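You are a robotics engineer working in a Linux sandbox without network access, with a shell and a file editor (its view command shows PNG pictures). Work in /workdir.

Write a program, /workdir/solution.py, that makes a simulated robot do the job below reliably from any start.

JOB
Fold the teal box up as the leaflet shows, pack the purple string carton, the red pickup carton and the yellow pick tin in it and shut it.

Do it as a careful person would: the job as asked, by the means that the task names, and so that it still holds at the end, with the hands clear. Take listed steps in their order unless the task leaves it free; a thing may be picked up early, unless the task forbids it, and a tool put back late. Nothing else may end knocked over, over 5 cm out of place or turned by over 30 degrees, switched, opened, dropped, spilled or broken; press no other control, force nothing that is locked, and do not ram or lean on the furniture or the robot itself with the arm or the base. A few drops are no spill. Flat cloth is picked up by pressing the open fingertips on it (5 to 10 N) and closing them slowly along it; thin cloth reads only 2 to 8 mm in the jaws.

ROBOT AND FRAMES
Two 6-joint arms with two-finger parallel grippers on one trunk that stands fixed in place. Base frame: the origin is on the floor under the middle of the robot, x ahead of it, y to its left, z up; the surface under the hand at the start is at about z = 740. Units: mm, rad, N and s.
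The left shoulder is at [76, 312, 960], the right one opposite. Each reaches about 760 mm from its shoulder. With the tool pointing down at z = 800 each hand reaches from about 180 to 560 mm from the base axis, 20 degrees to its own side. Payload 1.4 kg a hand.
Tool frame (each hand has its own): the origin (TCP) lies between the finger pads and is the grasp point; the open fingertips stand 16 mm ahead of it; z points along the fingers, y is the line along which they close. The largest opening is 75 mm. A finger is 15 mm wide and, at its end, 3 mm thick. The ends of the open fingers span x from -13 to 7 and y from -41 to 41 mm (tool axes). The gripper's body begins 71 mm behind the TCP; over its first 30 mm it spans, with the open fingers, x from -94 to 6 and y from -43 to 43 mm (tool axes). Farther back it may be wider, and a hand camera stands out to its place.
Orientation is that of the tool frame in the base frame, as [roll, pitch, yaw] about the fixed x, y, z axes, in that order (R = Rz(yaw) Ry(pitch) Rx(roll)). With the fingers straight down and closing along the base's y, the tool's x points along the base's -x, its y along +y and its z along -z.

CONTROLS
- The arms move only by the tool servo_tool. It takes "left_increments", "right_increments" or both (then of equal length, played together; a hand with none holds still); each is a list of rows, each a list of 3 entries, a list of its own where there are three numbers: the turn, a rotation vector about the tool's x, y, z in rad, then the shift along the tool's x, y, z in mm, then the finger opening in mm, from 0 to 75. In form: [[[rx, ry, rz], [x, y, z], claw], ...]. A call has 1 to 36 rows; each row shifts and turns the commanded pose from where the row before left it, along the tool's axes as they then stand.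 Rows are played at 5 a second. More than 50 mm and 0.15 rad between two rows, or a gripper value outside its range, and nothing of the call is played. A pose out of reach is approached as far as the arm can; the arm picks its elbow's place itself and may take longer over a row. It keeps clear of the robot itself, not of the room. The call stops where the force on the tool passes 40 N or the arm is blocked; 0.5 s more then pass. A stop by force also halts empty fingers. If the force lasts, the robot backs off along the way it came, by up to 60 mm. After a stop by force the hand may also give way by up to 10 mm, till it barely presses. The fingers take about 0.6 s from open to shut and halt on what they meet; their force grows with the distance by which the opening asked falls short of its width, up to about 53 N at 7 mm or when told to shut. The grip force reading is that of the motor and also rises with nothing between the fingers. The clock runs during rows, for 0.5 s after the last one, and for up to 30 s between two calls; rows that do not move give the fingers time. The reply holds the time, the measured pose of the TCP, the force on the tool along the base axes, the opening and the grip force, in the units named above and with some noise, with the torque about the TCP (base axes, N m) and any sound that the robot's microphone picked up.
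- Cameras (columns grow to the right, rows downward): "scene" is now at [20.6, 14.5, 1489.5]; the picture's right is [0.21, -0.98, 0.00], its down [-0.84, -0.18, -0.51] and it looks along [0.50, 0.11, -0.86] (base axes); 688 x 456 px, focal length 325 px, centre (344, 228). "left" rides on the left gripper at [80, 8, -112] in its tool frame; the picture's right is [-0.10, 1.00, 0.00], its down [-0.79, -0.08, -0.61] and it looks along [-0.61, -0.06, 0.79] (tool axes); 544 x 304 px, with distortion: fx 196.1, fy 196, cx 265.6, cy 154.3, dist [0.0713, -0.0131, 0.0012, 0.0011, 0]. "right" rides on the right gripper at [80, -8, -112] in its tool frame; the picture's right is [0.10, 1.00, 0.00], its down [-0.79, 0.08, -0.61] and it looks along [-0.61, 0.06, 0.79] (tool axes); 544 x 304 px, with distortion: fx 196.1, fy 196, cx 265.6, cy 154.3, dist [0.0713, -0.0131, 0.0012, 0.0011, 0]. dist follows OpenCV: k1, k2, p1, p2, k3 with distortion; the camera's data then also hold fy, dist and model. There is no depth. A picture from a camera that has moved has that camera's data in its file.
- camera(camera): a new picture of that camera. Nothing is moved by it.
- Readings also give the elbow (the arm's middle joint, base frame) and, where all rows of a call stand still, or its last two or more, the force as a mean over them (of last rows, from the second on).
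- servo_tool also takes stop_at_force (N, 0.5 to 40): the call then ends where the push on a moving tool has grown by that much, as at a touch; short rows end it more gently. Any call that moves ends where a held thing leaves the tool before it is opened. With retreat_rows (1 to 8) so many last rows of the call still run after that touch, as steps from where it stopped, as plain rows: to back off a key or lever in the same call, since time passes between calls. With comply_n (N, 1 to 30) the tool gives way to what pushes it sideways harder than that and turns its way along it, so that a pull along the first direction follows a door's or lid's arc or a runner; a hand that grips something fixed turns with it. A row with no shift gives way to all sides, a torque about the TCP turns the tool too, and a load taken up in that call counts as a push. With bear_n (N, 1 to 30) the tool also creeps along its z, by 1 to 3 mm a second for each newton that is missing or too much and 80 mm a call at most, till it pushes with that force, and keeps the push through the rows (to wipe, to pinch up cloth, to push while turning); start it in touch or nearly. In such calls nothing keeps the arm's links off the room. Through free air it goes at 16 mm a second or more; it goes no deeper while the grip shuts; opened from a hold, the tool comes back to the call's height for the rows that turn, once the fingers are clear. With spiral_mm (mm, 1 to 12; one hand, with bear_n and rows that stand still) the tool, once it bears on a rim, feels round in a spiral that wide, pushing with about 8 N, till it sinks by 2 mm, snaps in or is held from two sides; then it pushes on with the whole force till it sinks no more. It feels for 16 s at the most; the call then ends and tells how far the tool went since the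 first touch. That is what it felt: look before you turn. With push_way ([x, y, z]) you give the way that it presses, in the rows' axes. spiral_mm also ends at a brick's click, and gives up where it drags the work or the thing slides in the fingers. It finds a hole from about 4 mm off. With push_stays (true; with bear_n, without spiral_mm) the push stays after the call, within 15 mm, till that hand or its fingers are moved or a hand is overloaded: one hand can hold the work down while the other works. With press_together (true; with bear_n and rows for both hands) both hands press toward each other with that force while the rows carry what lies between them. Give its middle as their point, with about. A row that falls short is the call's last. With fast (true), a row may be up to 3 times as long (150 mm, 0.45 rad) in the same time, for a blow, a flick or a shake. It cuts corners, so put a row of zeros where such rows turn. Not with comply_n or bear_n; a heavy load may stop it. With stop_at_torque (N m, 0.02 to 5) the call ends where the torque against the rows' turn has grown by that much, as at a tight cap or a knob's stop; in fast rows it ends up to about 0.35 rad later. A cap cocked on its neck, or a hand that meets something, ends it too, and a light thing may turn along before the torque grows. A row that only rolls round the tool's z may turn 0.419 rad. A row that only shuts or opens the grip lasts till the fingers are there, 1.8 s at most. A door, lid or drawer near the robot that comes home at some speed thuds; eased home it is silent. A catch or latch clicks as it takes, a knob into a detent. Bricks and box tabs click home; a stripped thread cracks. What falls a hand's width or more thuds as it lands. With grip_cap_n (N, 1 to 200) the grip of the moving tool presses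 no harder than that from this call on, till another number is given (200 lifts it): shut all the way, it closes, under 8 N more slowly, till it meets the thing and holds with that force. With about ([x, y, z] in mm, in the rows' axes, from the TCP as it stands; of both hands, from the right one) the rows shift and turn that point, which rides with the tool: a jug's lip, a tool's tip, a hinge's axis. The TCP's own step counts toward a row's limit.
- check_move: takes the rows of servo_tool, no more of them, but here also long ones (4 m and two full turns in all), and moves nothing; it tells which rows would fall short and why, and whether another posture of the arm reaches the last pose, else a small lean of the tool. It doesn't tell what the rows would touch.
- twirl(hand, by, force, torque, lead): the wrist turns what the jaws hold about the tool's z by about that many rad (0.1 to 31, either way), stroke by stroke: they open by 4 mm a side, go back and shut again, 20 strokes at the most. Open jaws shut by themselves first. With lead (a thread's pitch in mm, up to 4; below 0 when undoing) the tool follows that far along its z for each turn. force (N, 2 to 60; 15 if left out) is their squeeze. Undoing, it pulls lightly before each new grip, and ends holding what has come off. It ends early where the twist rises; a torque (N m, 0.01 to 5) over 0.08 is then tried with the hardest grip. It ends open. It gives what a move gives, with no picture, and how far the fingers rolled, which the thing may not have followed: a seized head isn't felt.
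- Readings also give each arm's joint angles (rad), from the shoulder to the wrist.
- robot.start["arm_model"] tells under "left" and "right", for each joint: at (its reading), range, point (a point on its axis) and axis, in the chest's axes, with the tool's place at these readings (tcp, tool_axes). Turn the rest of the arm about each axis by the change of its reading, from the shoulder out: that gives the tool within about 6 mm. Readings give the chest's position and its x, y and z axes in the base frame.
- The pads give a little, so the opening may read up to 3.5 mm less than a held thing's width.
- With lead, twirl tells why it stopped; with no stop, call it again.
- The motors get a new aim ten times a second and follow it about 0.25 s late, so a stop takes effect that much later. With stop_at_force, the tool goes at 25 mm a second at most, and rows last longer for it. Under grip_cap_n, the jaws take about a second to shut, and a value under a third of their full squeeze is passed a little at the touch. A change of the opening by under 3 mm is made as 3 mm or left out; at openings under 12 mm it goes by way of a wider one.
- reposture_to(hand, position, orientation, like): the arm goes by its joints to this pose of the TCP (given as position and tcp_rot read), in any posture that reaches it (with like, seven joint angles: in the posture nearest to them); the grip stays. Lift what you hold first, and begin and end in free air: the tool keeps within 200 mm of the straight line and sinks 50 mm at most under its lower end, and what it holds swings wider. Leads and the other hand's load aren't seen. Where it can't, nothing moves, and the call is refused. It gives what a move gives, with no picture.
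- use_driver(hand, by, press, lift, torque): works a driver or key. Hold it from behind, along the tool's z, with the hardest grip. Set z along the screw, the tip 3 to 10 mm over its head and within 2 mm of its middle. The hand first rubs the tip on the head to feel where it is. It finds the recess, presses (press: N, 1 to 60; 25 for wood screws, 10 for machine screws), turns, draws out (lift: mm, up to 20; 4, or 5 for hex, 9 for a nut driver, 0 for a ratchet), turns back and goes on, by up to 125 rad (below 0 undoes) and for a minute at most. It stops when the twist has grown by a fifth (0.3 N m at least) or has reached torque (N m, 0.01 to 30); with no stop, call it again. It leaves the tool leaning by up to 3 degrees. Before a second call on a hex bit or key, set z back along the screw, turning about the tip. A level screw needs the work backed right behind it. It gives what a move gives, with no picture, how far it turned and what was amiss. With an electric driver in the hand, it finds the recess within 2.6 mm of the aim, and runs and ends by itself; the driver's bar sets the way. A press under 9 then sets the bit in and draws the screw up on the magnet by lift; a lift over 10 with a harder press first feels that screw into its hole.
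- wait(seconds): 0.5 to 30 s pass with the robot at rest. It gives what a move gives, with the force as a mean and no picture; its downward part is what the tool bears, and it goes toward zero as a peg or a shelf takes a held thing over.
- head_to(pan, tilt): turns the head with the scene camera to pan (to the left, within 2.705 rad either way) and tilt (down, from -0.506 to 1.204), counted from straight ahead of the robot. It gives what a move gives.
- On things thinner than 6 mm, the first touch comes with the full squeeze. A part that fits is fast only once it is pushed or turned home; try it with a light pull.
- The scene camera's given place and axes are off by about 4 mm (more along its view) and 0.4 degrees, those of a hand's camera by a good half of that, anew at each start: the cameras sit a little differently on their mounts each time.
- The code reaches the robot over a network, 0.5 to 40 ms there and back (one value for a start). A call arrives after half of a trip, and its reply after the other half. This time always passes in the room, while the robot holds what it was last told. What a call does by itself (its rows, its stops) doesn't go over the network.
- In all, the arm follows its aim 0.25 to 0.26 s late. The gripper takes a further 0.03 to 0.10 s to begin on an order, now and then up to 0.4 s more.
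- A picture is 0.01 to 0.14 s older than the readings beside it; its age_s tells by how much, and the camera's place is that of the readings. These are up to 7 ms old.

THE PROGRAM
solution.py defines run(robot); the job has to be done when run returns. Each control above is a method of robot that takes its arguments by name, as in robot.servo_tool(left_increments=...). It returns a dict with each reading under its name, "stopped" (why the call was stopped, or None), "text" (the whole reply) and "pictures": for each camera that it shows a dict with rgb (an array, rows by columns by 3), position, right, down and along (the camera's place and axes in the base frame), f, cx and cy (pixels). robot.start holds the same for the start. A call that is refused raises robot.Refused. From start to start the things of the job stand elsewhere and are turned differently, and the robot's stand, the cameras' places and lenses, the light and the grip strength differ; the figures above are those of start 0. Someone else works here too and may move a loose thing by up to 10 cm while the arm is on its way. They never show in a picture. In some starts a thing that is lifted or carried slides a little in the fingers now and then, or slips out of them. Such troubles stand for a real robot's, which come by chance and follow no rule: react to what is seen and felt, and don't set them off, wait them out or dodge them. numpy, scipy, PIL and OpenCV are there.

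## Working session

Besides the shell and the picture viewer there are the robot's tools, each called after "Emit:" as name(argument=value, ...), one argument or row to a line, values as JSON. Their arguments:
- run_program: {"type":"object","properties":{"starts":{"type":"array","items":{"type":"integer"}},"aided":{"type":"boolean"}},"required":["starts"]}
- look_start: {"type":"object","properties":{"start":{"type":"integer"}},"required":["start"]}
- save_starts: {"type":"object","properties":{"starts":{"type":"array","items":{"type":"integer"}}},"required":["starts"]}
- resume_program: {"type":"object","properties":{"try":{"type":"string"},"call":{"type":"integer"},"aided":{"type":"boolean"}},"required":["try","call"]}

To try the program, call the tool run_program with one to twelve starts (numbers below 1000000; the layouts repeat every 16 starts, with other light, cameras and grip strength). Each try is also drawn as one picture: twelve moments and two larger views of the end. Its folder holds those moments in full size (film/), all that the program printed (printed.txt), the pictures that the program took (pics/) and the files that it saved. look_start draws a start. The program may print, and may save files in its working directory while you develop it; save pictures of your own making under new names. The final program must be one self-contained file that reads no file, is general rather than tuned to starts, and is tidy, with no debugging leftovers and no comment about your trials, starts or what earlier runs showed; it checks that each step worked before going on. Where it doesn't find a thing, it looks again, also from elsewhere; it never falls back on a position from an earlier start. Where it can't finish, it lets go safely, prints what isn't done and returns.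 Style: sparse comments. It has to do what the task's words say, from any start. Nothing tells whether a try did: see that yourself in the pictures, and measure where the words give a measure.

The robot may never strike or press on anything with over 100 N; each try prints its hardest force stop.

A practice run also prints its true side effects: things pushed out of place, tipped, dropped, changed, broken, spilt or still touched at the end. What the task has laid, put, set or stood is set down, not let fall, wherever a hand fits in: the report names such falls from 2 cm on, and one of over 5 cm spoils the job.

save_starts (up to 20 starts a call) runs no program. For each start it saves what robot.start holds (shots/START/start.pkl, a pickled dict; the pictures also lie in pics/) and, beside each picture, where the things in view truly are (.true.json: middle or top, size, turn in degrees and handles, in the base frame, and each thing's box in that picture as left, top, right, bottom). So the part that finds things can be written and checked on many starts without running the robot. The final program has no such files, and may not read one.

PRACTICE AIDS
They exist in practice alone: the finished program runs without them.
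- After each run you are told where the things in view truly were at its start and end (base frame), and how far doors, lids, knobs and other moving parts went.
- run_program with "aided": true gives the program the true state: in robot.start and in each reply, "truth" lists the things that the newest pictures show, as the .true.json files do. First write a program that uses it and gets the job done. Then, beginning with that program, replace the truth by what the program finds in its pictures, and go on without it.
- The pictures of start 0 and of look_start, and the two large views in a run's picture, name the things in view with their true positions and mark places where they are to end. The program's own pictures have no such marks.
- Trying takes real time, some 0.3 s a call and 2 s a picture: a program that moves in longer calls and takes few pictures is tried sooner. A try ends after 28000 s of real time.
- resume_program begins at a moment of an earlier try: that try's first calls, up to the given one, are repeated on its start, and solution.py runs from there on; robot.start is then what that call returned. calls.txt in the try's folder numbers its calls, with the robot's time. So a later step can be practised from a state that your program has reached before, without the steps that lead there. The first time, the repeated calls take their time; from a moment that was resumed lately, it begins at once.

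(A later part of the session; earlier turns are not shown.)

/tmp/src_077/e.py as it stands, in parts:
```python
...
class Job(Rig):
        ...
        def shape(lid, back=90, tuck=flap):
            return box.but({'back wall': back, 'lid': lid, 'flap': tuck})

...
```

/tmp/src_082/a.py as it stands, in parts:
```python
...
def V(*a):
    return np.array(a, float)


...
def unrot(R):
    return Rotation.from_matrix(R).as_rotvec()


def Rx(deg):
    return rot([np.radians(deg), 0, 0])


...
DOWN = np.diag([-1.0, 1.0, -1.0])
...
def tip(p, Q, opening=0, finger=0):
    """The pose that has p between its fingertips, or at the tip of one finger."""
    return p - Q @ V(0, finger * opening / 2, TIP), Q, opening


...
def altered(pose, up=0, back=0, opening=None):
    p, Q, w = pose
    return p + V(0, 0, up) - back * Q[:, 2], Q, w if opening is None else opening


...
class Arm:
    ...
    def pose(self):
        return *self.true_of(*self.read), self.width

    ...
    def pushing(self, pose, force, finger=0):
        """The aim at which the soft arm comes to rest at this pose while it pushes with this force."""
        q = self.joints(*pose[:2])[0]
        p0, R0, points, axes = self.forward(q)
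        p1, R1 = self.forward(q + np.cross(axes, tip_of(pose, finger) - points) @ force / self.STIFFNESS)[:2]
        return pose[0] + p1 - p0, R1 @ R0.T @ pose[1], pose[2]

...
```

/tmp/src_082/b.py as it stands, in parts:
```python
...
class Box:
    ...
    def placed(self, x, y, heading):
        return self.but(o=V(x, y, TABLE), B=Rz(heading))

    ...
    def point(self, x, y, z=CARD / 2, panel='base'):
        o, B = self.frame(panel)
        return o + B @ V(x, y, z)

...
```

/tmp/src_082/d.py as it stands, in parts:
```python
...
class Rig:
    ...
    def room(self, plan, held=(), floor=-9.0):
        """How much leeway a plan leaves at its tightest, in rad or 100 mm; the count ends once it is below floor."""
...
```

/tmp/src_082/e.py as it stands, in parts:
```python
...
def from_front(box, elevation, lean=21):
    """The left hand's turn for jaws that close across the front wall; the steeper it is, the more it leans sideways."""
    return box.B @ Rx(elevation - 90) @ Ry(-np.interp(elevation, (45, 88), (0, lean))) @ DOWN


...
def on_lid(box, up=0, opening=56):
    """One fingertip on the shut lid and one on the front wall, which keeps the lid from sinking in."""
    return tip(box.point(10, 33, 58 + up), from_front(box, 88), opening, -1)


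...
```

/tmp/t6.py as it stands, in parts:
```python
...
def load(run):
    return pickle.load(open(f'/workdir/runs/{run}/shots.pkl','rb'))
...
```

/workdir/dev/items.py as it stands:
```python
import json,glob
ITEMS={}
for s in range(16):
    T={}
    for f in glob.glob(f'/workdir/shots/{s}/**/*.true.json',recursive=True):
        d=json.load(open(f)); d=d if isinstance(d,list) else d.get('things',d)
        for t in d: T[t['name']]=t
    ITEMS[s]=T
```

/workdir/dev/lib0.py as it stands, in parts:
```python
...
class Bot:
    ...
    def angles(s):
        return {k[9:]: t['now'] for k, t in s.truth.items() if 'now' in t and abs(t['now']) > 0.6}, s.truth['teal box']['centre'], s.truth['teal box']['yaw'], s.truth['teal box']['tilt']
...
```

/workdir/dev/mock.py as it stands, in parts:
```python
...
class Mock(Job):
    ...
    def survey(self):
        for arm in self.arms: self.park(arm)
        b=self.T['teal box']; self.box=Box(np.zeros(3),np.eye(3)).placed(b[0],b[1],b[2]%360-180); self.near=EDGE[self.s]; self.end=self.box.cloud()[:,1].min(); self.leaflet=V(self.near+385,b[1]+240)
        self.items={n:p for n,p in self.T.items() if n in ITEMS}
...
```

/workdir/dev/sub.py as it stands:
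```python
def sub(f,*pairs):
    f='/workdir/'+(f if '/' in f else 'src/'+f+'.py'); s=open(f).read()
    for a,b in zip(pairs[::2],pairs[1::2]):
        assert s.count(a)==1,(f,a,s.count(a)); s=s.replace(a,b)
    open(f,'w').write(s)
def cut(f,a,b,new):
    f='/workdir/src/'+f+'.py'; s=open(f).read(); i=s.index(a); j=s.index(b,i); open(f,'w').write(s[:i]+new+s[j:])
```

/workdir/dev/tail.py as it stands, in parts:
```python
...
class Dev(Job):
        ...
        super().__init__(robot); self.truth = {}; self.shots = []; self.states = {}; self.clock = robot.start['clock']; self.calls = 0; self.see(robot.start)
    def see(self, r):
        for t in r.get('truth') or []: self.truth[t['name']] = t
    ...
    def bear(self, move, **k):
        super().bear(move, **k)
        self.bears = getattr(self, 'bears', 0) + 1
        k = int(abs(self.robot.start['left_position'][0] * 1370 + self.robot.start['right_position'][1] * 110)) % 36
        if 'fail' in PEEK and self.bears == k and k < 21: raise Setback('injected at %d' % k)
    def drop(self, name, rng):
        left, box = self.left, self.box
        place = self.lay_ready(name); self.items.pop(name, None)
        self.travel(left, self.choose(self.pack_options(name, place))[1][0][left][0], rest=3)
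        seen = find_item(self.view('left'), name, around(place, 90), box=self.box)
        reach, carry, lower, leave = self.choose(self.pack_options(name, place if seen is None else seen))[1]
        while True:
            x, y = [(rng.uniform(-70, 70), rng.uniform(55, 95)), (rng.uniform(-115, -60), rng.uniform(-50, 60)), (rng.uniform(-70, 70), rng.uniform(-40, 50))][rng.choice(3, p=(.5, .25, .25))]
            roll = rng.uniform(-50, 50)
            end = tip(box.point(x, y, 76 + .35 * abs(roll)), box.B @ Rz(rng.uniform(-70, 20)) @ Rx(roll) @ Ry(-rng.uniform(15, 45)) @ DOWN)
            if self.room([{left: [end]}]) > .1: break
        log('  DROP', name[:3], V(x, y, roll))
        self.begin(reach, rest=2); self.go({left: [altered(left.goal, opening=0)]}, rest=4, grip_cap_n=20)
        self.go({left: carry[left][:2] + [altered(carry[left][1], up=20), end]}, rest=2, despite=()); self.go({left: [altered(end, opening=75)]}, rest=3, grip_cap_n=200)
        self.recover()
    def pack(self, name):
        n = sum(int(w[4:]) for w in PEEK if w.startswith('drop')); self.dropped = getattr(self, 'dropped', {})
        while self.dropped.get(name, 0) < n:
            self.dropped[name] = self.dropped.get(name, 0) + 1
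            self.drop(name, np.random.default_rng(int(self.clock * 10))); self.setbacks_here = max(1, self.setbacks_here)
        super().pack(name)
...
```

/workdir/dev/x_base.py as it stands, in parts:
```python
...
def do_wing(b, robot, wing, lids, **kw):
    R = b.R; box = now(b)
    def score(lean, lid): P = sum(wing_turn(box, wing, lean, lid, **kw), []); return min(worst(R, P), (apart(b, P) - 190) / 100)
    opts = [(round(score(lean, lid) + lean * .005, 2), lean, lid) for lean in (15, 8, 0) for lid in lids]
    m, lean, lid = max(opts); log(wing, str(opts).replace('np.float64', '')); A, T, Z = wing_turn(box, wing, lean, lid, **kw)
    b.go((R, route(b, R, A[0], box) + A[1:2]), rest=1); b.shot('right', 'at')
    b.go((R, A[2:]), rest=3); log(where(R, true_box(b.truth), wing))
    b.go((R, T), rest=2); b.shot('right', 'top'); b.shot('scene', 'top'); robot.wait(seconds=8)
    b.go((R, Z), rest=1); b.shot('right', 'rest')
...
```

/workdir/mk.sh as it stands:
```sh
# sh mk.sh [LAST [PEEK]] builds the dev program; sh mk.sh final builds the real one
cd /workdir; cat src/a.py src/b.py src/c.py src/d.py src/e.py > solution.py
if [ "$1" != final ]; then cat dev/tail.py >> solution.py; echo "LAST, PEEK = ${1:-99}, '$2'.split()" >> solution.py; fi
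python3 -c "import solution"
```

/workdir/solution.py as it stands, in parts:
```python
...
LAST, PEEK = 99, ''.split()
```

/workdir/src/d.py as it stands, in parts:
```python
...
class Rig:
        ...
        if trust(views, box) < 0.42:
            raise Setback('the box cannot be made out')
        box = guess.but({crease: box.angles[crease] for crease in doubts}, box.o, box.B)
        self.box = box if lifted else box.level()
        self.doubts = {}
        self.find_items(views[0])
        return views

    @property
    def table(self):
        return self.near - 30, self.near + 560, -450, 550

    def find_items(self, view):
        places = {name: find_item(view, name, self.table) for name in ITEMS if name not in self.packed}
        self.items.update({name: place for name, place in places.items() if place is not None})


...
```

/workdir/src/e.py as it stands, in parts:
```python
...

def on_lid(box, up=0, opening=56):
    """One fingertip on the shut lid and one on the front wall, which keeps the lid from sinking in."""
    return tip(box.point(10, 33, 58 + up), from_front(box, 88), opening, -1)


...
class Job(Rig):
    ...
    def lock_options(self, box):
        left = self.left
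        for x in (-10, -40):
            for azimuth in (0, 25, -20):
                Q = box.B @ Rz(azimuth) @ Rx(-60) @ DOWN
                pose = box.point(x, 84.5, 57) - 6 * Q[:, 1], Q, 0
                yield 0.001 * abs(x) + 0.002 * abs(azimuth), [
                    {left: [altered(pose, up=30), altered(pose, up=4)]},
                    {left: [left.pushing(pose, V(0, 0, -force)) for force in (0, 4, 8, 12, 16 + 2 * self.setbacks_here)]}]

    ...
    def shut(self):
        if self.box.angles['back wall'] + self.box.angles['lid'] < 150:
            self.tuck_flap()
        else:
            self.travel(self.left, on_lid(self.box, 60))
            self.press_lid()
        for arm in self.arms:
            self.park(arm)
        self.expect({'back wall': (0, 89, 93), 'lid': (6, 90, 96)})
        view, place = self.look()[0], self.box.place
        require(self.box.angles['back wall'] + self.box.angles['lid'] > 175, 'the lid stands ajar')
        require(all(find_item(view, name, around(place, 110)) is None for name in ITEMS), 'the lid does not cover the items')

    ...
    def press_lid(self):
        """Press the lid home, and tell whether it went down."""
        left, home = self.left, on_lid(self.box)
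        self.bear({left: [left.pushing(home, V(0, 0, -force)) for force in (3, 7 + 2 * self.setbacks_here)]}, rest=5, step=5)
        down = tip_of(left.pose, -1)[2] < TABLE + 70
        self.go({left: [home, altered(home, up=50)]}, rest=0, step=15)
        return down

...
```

View /workdir/runs/082_start48/film.png

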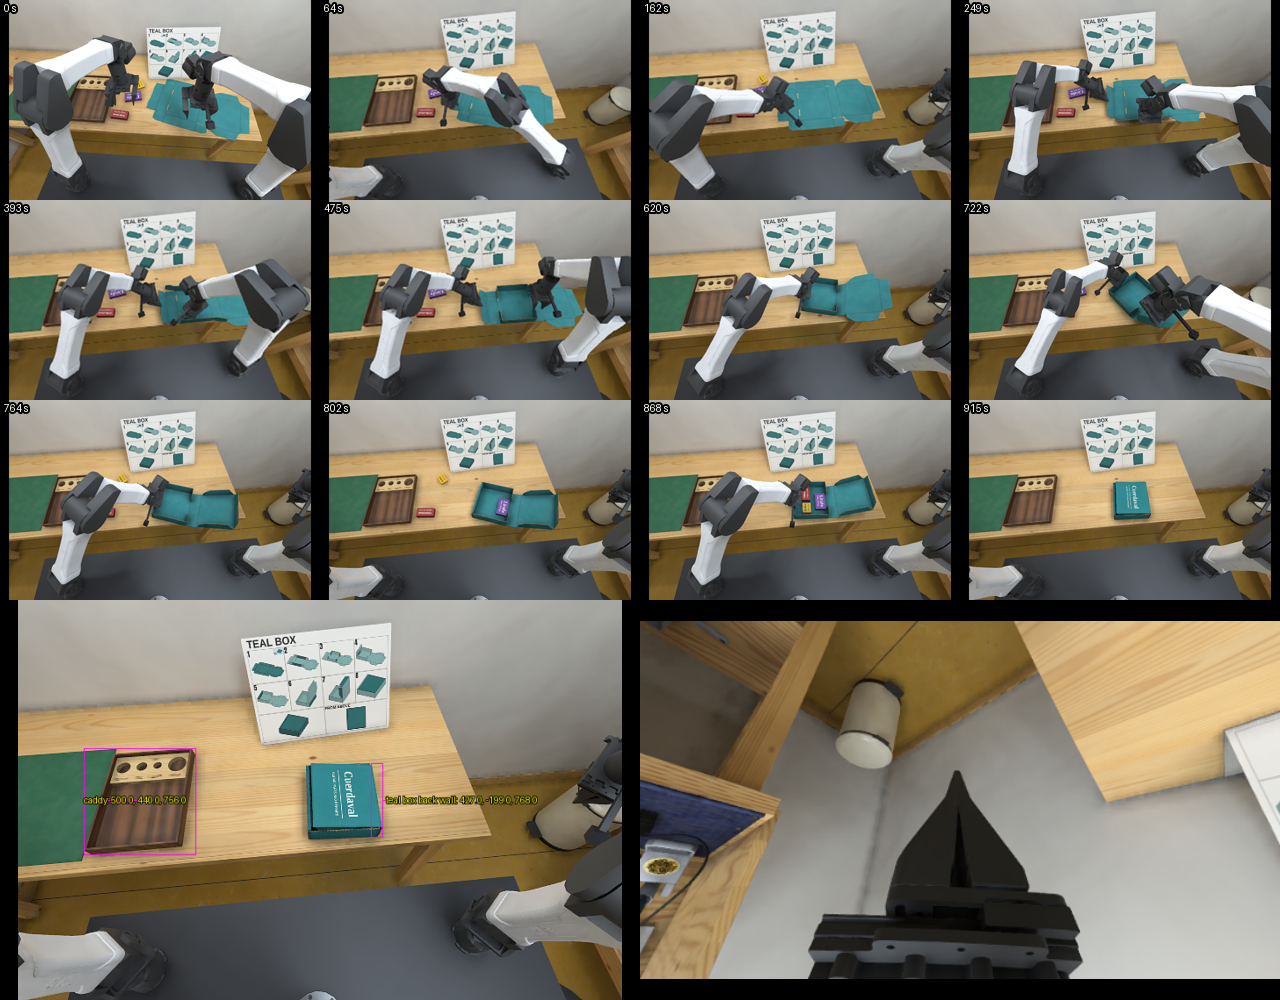

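```bash
cd /workdir; cat > dev/ends.py <<'E'
import sys, glob, json, cv2, numpy as np
runs=sorted(glob.glob('/workdir/runs/%s_*'%sys.argv[1])); tiles=[]
for d in runs:
    pics=sorted(glob.glob(d+'/pics/*_scene.png'))
    row=[]
    for f in (pics[-3],pics[-1]):
        im=cv2.imread(f); b,g,r=[c.astype(int) for c in cv2.split(im)]
        m=((np.minimum(g,b)-r)>25).astype(np.uint8); m[:130]=0; m[:,:200]=0
        n,lab,st,ce=cv2.connectedComponentsWithStats(cv2.morphologyEx(m,cv2.MORPH_CLOSE,np.ones((9,9)))); k=1+st[1:,4].argmax()
        x=int(st[k,0]-20); y=int(ce[k][1]-62)
        t=cv2.resize(im[y:y+124,x:x+124],None,fx=2,fy=2,interpolation=cv2.INTER_CUBIC); row.append(t)
    t=np.hstack(row); cv2.putText(t,d.split('start')[1],(4,20),0,0.7,(0,0,255),2); tiles.append(t)
while len(tiles)%3: tiles.append(tiles[0]*0)
cv2.imwrite('/tmp/ends.png',np.vstack([np.hstack(tiles[i:i+3]) for i in range(0,len(tiles),3)]))
E
python3 dev/ends.py 082; awk '/STEP 24/,/STEP 25/' runs/082_start56/log.txt | grep -E "SETBACK|CHECK|EXAMINE|transfer|RECOVER|!|drag" | cut -c1-150; cat runs/082_start*/printed.txt | head
```

```text
    783 transfer l [177.1 209.9  12.4] err [3.4 1.4 5.4] F [2.9 0.  1.6] w 47.2
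    787 transfer l [-44.5  25.1  73. ] err [-1.3  1.  -5.2] F [ 2.5 -1.7 -0.8] w 47.2
    789 transfer l [-39.8  22.4  17.9] err [ 3.  -1.3  7.8] F [-0.9  0.1  4.5] w 47.2
    790 transfer l [-41.3  23.5  15.2] err [ 1.6 -0.3  5. ] F [-0.8  0.1  0.5] w 56.0
    791 transfer l [-44.3  26.6  74.4] err [-1.2  2.5 -3.9] F [-0.4 -0.1 -3.3] w 56.0
  EXAMINE #75 yel [-39.2  23.7  10.2] yaw -178 tilt 0 pitch 0
  CHECK yel False None
  SETBACK Setback('the yellow pick tin does not lie well inside') ['pack', 'pack', 'require'] 
  RECOVER
  EXAMINE #80 yel [-38.6  23.8  10.3] yaw 2 tilt 0 pitch 0
    855 transfer l [-38.7  24.4  10.4] err [-0.   0.7  1.2] F [ 1.2 -0.8  1.4] w 45.6
    858 transfer l [-69.6 220.2  84.5] err [-1.9 -0.2 -3.5] F [ 1.7 -0.4 -0.8] w 45.6
    860 transfer l [-68.  220.6   9.1] err [-0.6  0.3  1.1] F [ 0.6 -0.7  1.6] w 45.6
    862 transfer l [-68.1 220.7   9. ] err [-0.6  0.4  1. ] F [-0.  -1.1  0.5] w 55.6
    864 transfer l [-98.3 224.3  95.9] err [-3.5  0.8 -4.7] F [-0.9 -0.5 -5.5] w 55.6
  CHECK pur True [ -0.9 -50.5  -0.5]
  CHECK red True [38.6 27.1 -0.6]
    881 transfer l [-73.1 216.8   7.8] err [-1.3  0.3  0.8] F [-0.2 -0.2  0.3] w 45.6
    884 transfer l [-53.4  24.7  78.5] err [-2.4  0.8  0.3] F [-1.3  1.7  0.1] w 45.6
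    886 transfer l [-52.9  24.   12.2] err [-1.8  0.   2. ] F [0.7 0.4 0.5] w 45.6
    888 transfer l [-52.3  24.2  11. ] err [-1.3  0.2  0.9] F [-0.1 -0.8 -0.3] w 55.6
    889 transfer l [-53.4  24.7  73.2] err [-2.3  0.7 -5. ] F [-4.   1.9 -1.4] w 55.6
  CHECK yel True [-51.3  24.1 178.7]
```

View /tmp/ends.png

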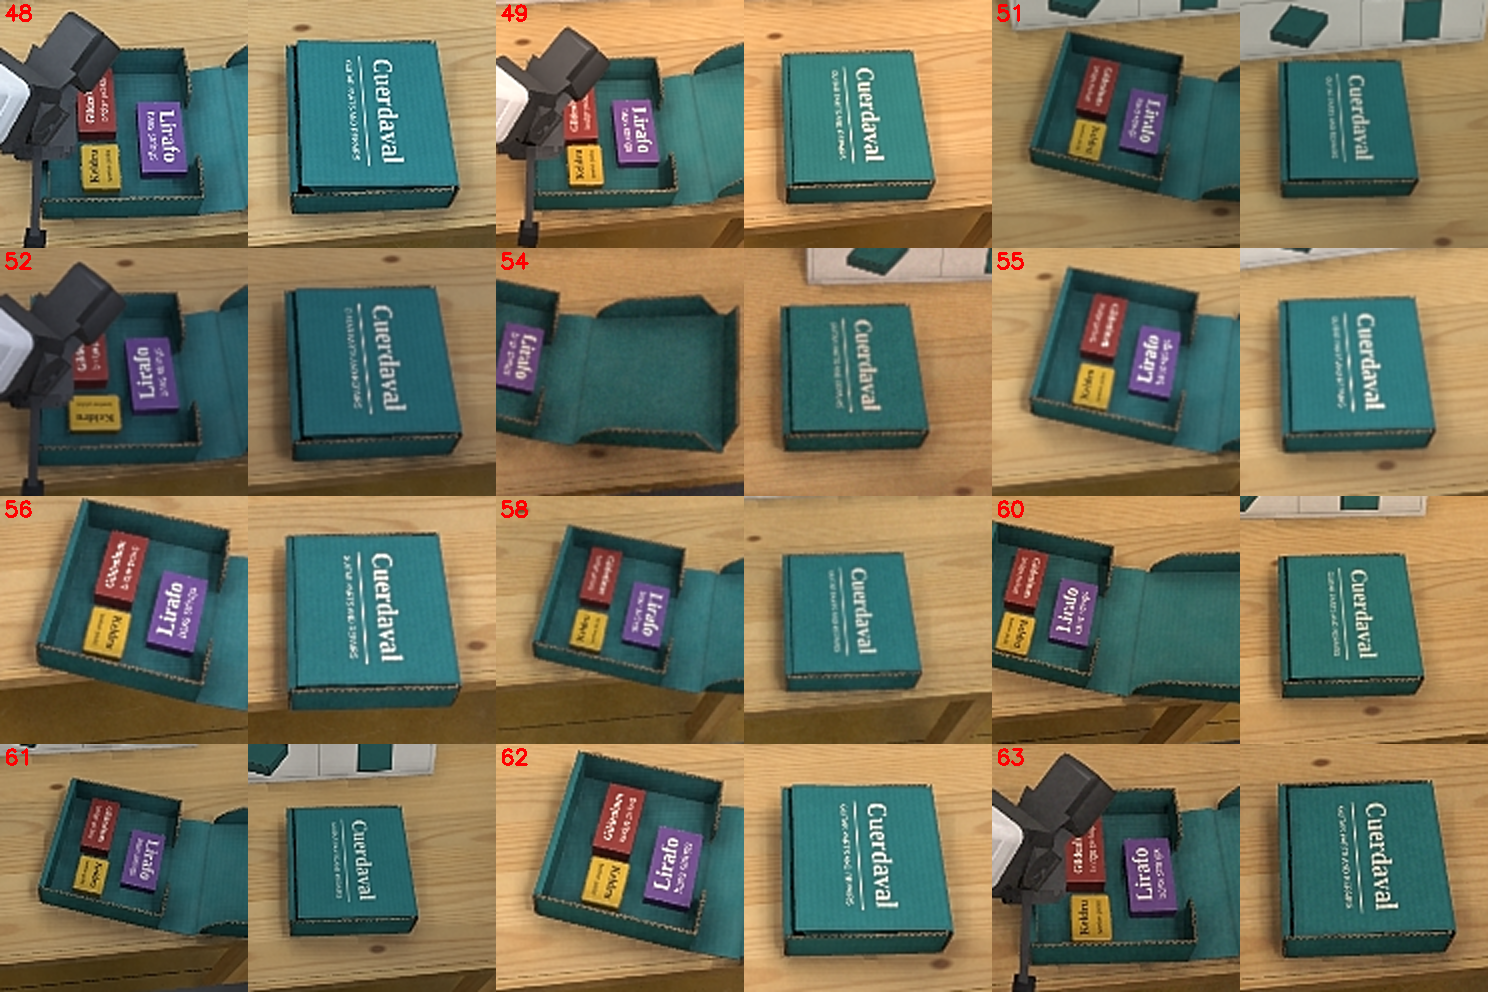

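```bash
cd /workdir; for d in runs/080_*; do echo -n "${d##*_}: "; awk '/STEP 15/,0' $d/log.txt | grep -E "look #|END" | grep -o "wt=[0-9]*" | sed 's/wt=//' | tr '\n' ' '; tail -1 $d/log.txt | grep -o "bw=.*"; done; for d in runs/082_*; do echo -n "${d##*_}: "; tail -2 $d/log.txt | head -1 | cut -c1-100;  awk '/STEP 15/,/STEP 16/' $d/log.txt | grep -E "lock_front|heard" | head -2 | cut -c1-150; done; python3 - <<'E'
import cv2,glob,numpy as np
ts=[]
for s in (48,52,62):
    im=cv2.imread(sorted(glob.glob(f'/workdir/runs/082_start{s}/film/*'))[-1]); print(im.shape)
    b,g,r=[c.astype(int) for c in cv2.split(im)]; m=((np.minimum(g,b)-r)>25).astype(np.uint8); m[:int(im.shape[0]*.35)]=0; m[:,:int(im.shape[1]*.3)]=0
    n,lab,st,ce=cv2.connectedComponentsWithStats(cv2.morphologyEx(m,cv2.MORPH_CLOSE,np.ones((9,9)))); k=1+st[1:,4].argmax(); x,y=ce[k].astype(int)
    ts.append(cv2.resize(im[y-55:y+55,x-55:x+55],None,fx=4,fy=4,interpolation=cv2.INTER_CUBIC))
cv2.imwrite('/tmp/crops.png',np.hstack(ts))
E
```

```text
start0: 89 90 89 89 89 89 89 89 89 89 89 89 89 89 88 88 88 88 88 88 88 88 88 bw=88 lid=91 flap=88 fwg=91 nwg=91
start12: 90 90 90 90 90 90 90 90 90 90 90 90 90 89 89 89 89 89 89 89 88 88 bw=88 lid=91 flap=88 fwg=91 nwg=90
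start13: start15: 89 89 88 89 89 89 89 89 89 89 89 89 88 88 88 88 88 88 88 87 87 bw=88 lid=91 flap=89 fwg=91 nwg=90
start2: 87 87 86 87 87 87 87 87 87 87 86 86 86 86 86 86 86 86 86 86 85 85 bw=87 lid=90 flap=89 fwg=91 nwg=90
start25: 85 86 85 85 85 85 85 85 85 85 85 85 85 85 84 84 84 84 84 84 84 84 84 84 84 bw=90 lid=88 flap=92 fwg=91 nwg=90
start27: 89 89 88 88 88 89 88 88 88 88 88 88 88 88 87 87 87 87 87 87 87 87 86 86 bw=88 lid=94 flap=86 fwg=91 nwg=90
start3: 87 86 85 85 85 85 85 85 85 85 85 85 85 85 84 84 84 84 84 84 84 84 84 84 84 84 84 bw=88 lid=91 flap=89 fwg=91 nwg=91
start4: 84 85 84 84 84 84 84 84 84 84 84 84 83 83 83 83 83 83 83 83 83 83 83 83 83 82 82 bw=87 lid=89 flap=90 fwg=91 nwg=90
start5: 86 87 85 86 86 85 85 85 85 85 85 85 85 85 85 85 85 85 85 85 85 85 85 85 start6: 86 87 86 86 87 87 87 87 87 87 87 87 87 86 86 86 86 86 86 86 86 86 86 bw=87 lid=89 flap=90 fwg=91 nwg=91
start8: 83 83 82 83 83 83 82 82 82 82 82 82 82 82 82 82 82 82 82 82 82 82 82 82 81 81 bw=90 lid=89 flap=91 fwg=91 nwg=91
start48:   look #81 915s trust 0.84 [ 423.9 -103.4   -3. ] roll -0 bw=86 lid=89 | 
  choose lock_front_wall worth 0.19 room 0.20
    568 lock_front_wall l [-13.1  67.1  47.4] err [ 20.9 -39.3  87.3] F [-2.3  2.4 14.8] w 0.0
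start49:   look #84 866s trust 0.79 [ 422.8 -137.5   -3.8] roll -0 bw=90 lid=87 | 
  choose lock_front_wall worth 0.19 room 0.20
    496 lock_front_wall l [-14.2  65.9  47.6] err [ 19.5 -41.3  87.6] F [-2.3  2.8 15.4] w 0.0
start51:   look #85 906s trust 0.83 [ 424.  -133.4   -4.5] roll -0 bw=86 lid=92 | 
  choose lock_front_wall worth 0.19 room 0.20
    541 lock_front_wall l [-13.2  68.3  46. ] err [ 19.  -38.9  86.4] F [ 0.4  2.5 15.6] w 0.0
start52:   look #90 956s trust 0.82 [ 425.7 -127.7   -2.9] roll -0 bw=87 lid=90 | 
  choose lock_front_wall worth 0.12 room 0.20
    540 lock_front_wall l [-47.7  69.   47.7] err [ 11.  -29.2  88.8] F [-0.2 -0.2 15.6] w 0.0
start54:   look #87 938s trust 0.79 [ 425.1 -120.2   -3.9] roll -0 bw=86 lid=90 | 
  choose lock_front_wall worth 0.19 room 0.20
    504 lock_front_wall l [-11.8  67.5  49. ] err [ 22.  -41.8  82.3] F [ 0.7 -0.  14. ] w 0.0
start55:   look #80 921s trust 0.84 [ 425.5 -116.4   -3.6] roll -0 bw=86 lid=92 | 
  choose lock_front_wall worth 0.19 room 0.20
    562 lock_front_wall l [-10.1  68.9  47.5] err [ 24.3 -37.2  85.3] F [ 0.6  0.6 13.6] w 0.0
start56:   look #87 950s trust 0.84 [ 430.2 -114.4   -4.1] roll -0 bw=90 lid=87 | 
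  choose lock_front_wall worth 0.19 room 0.20
    514 lock_front_wall l [-10.9  68.   49.2] err [ 23.6 -36.3  88.7] F [-1.7  2.  14.3] w 0.0
start58:   look #75 880s trust 0.84 [ 423.7 -128.5   -4. ] roll -0 bw=89 lid=89 | 
  choose lock_front_wall worth 0.19 room 0.20
    543 lock_front_wall l [-9.5 68.3 48.5] err [ 25.5 -37.2  85.9] F [-2.   1.8 15.9] w 0.0
start60:   look #75 839s trust 0.78 [ 424.7 -131.    -4. ] roll -0 bw=86 lid=90 | 
  choose lock_front_wall worth 0.19 room 0.20
    506 lock_front_wall l [-11.9  67.   47.8] err [ 23.2 -37.6  84.3] F [-1.5  2.  15.5] w 0.0
start61:   look #78 884s trust 0.84 [ 424.1 -114.9   -3.9] roll -0 bw=86 lid=92 | 
  choose lock_front_wall worth 0.19 room 0.20
    541 lock_front_wall l [-8.9 69.1 47.7] err [ 25.7 -37.   83.7] F [-1.7  2.2 15.3] w 0.0
start62:   look #77 870s trust 0.82 [ 423.5 -118.5   -4.3] roll -0 bw=86 lid=91 | 
  choose lock_front_wall worth 0.19 room 0.20
    527 lock_front_wall l [-12.5  66.9  48.2] err [ 22.9 -41.2  84.5] F [-1.3  2.3 15.5] w 0.0
start63:   look #81 874s trust 0.81 [ 425.6 -119.5   -3.6] roll -0 bw=89 lid=90 | 
  choose lock_front_wall worth 0.19 room 0.20
    530 lock_front_wall l [-13.4  64.5  48.5] err [ 20.  -39.2  86.3] F [-2.3  2.8 16.5] w 0.0
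(400, 640, 3)
(400, 640, 3)
(400, 640, 3)
```

View /tmp/crops.png

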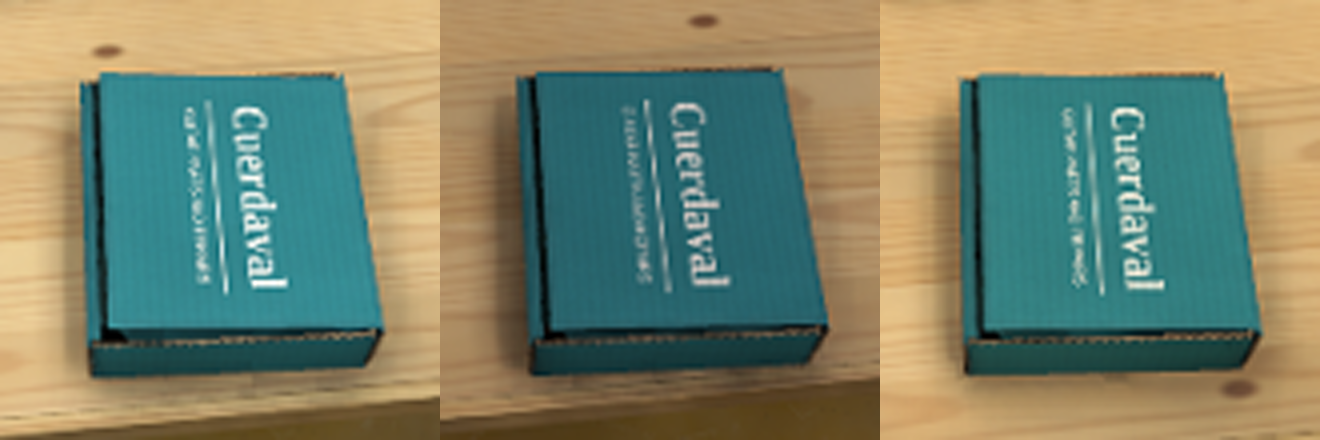

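```bash
cd /workdir; cat > /tmp/t14.py <<'E'
import sys; sys.argv=['x']; __name__='m'
exec(open('/workdir/dev/mock.py').read())
j=Mock(4); j.survey(); L=j.left; j.items={}
for place in ((425,-130,-3),(430,-114,-4),(424,-103,-3),(423,-138,-4),(445,-130,-3),(405,-160,-3)):
    b=j.box.placed(*place); out=[]
    for el,lean in ((88,21),(93,21),(93,25),(93,29)):
        home=tip(b.point(10,33,54),from_front(b,el,lean),56,-1)
        out.append([round(j.room([{L:[L.pushing(home,V(0,0,-f))]}]),2) for f in (0,7,11)]+[round(j.room([{L:[altered(home,up=60)]}]),2)])
    print(place,np.array(out).tolist())
for place in ((392,-230,0),(375,-250,0),(410,-230,-10),(380,-200,5)):
    b=j.box.placed(*place); out=[]
    for f in (16,20,24,28):
        Q=b.B@Rx(-60)@DOWN; pose=b.point(-10,84.5,57)-6*Q[:,1],Q,0
        p=L.pushing(pose,V(0,0,-f)); out.append((round(j.room([{L:[p]}]),2),round(float(p[0][2]-pose[0][2])),round(float(np.degrees(np.linalg.norm(unrot(p[1].T@Q)))))))
    print(place,out)
E
python3 /tmp/t14.py | sed 's/np.float64//g'
```

```text
(425, -130, -3) [[0.2, 0.2, 0.2, 0.2], [0.2, 0.2, 0.2, 0.12], [0.2, 0.2, 0.2, 0.2], [0.2, 0.2, 0.2, 0.2]]
(430, -114, -4) [[0.2, 0.2, 0.2, 0.2], [0.2, 0.2, 0.2, 0.2], [0.2, 0.2, 0.2, 0.2], [0.2, 0.2, 0.2, 0.2]]
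(424, -103, -3) [[0.2, 0.2, 0.2, 0.2], [0.2, 0.2, 0.2, 0.2], [0.2, 0.2, 0.2, 0.2], [0.2, 0.2, 0.2, 0.2]]
(423, -138, -4) [[0.2, 0.2, 0.2, 0.2], [0.2, 0.2, 0.2, 0.07], [0.2, 0.2, 0.2, 0.2], [0.2, 0.2, 0.2, 0.2]]
(445, -130, -3) [[0.2, 0.2, 0.2, 0.15], [0.14, 0.15, 0.16, -0.01], [0.2, 0.2, 0.2, 0.13], [0.2, 0.2, 0.2, 0.2]]
(405, -160, -3) [[0.2, 0.2, 0.2, 0.19], [0.16, 0.18, 0.19, 0.01], [0.2, 0.2, 0.2, 0.14], [0.2, 0.2, 0.2, 0.2]]
(392, -230, 0) [(0.2, -92, 15), (0.2, -113, 19), (0.2, -133, 23), (0.2, -153, 27)]
(375, -250, 0) [(0.2, -94, 15), (0.2, -116, 19), (0.2, -137, 23), (0.2, -156, 27)]
(410, -230, -10) [(0.2, -97, 15), (0.2, -119, 18), (0.2, -141, 22), (0.2, -162, 26)]
(380, -200, 5) [(0.2, -84, 15), (0.2, -103, 19), (0.2, -121, 22), (0.2, -138, 26)]
```

```bash
cd /workdir; python3 - <<'E'
import sys; sys.path.insert(0,'/workdir/dev')
from sub import *
sub('e','''def on_lid(box, up=0, opening=56):
    """One fingertip on the shut lid and one on the front wall, which keeps the lid from sinking in."""
    return tip(box.point(10, 33, 58 + up), from_front(box, 88), opening, -1)
''','''def on_lid(box, up=0, opening=56, sink=0):
    """One fingertip on the shut lid and one on the front wall, which keeps the lid from sinking in farther."""
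    return tip(box.point(10, 33, 58 + up - sink), from_front(box, 88 + sink, 21 + 1.5 * sink), opening, -1)
''',
"left, home = self.left, on_lid(self.box)\n","left, home = self.left, on_lid(self.box, sink=4.5)\n",
"for force in (3, 7 + 2 * self.setbacks_here)]}","for force in (3, 8 + 2 * self.setbacks_here)]}",
"self.box.angles['lid'] > 175, 'the lid stands ajar'","self.box.angles['lid'] > 176, 'the lid stands ajar'",
"for force in (0, 4, 8, 12, 16 + 2 * self.setbacks_here)]","for force in (0, 4, 8, 12, 16, 21 + self.setbacks_here)]")
sub('dev/tail.py',"""        k = int(abs(self.robot.start['left_position'][0] * 1370 + self.robot.start['right_position'][1] * 110)) % 36
        if 'fail' in PEEK and self.bears == k and k < 21:""","""        k = self.lot
        if 'fail' in PEEK and self.bears == k + 3 and k < 18:""",
"""        n = sum(int(w[4:]) for w in PEEK if w.startswith('drop'));""","""        n = sum(int(w[4:]) for w in PEEK if w.startswith('drop')) * (self.lot >= 18);""",
"""    def see(self, r):""","""    @property
    def lot(self): return int(abs(self.robot.start['left_position'][0] * 1370 + self.robot.start['right_position'][1] * 110)) % 36
    def see(self, r):""",
"(rng.uniform(-115, -60), rng.uniform(-50, 60))","(rng.uniform(-75, -50), rng.uniform(-50, 60))")
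E
sh mk.sh 99 "drop1 fail"; python3 - <<'E'
import pickle,glob
for s in range(16):
    try: d=pickle.load(open(f'/workdir/shots/{s}/start.pkl','rb')); print(s,int(abs(d['left_position'][0]*1370+d['right_position'][1]*110))%36,end='; ')
    except Exception as e: print(s,'-',end='; ')
E
```

```text
0 15; 1 32; 2 3; 3 17; 4 33; 5 11; 6 17; 7 10; 8 33; 9 5; 10 24; 11 0; 12 27; 13 9; 14 21; 15 13; 
```

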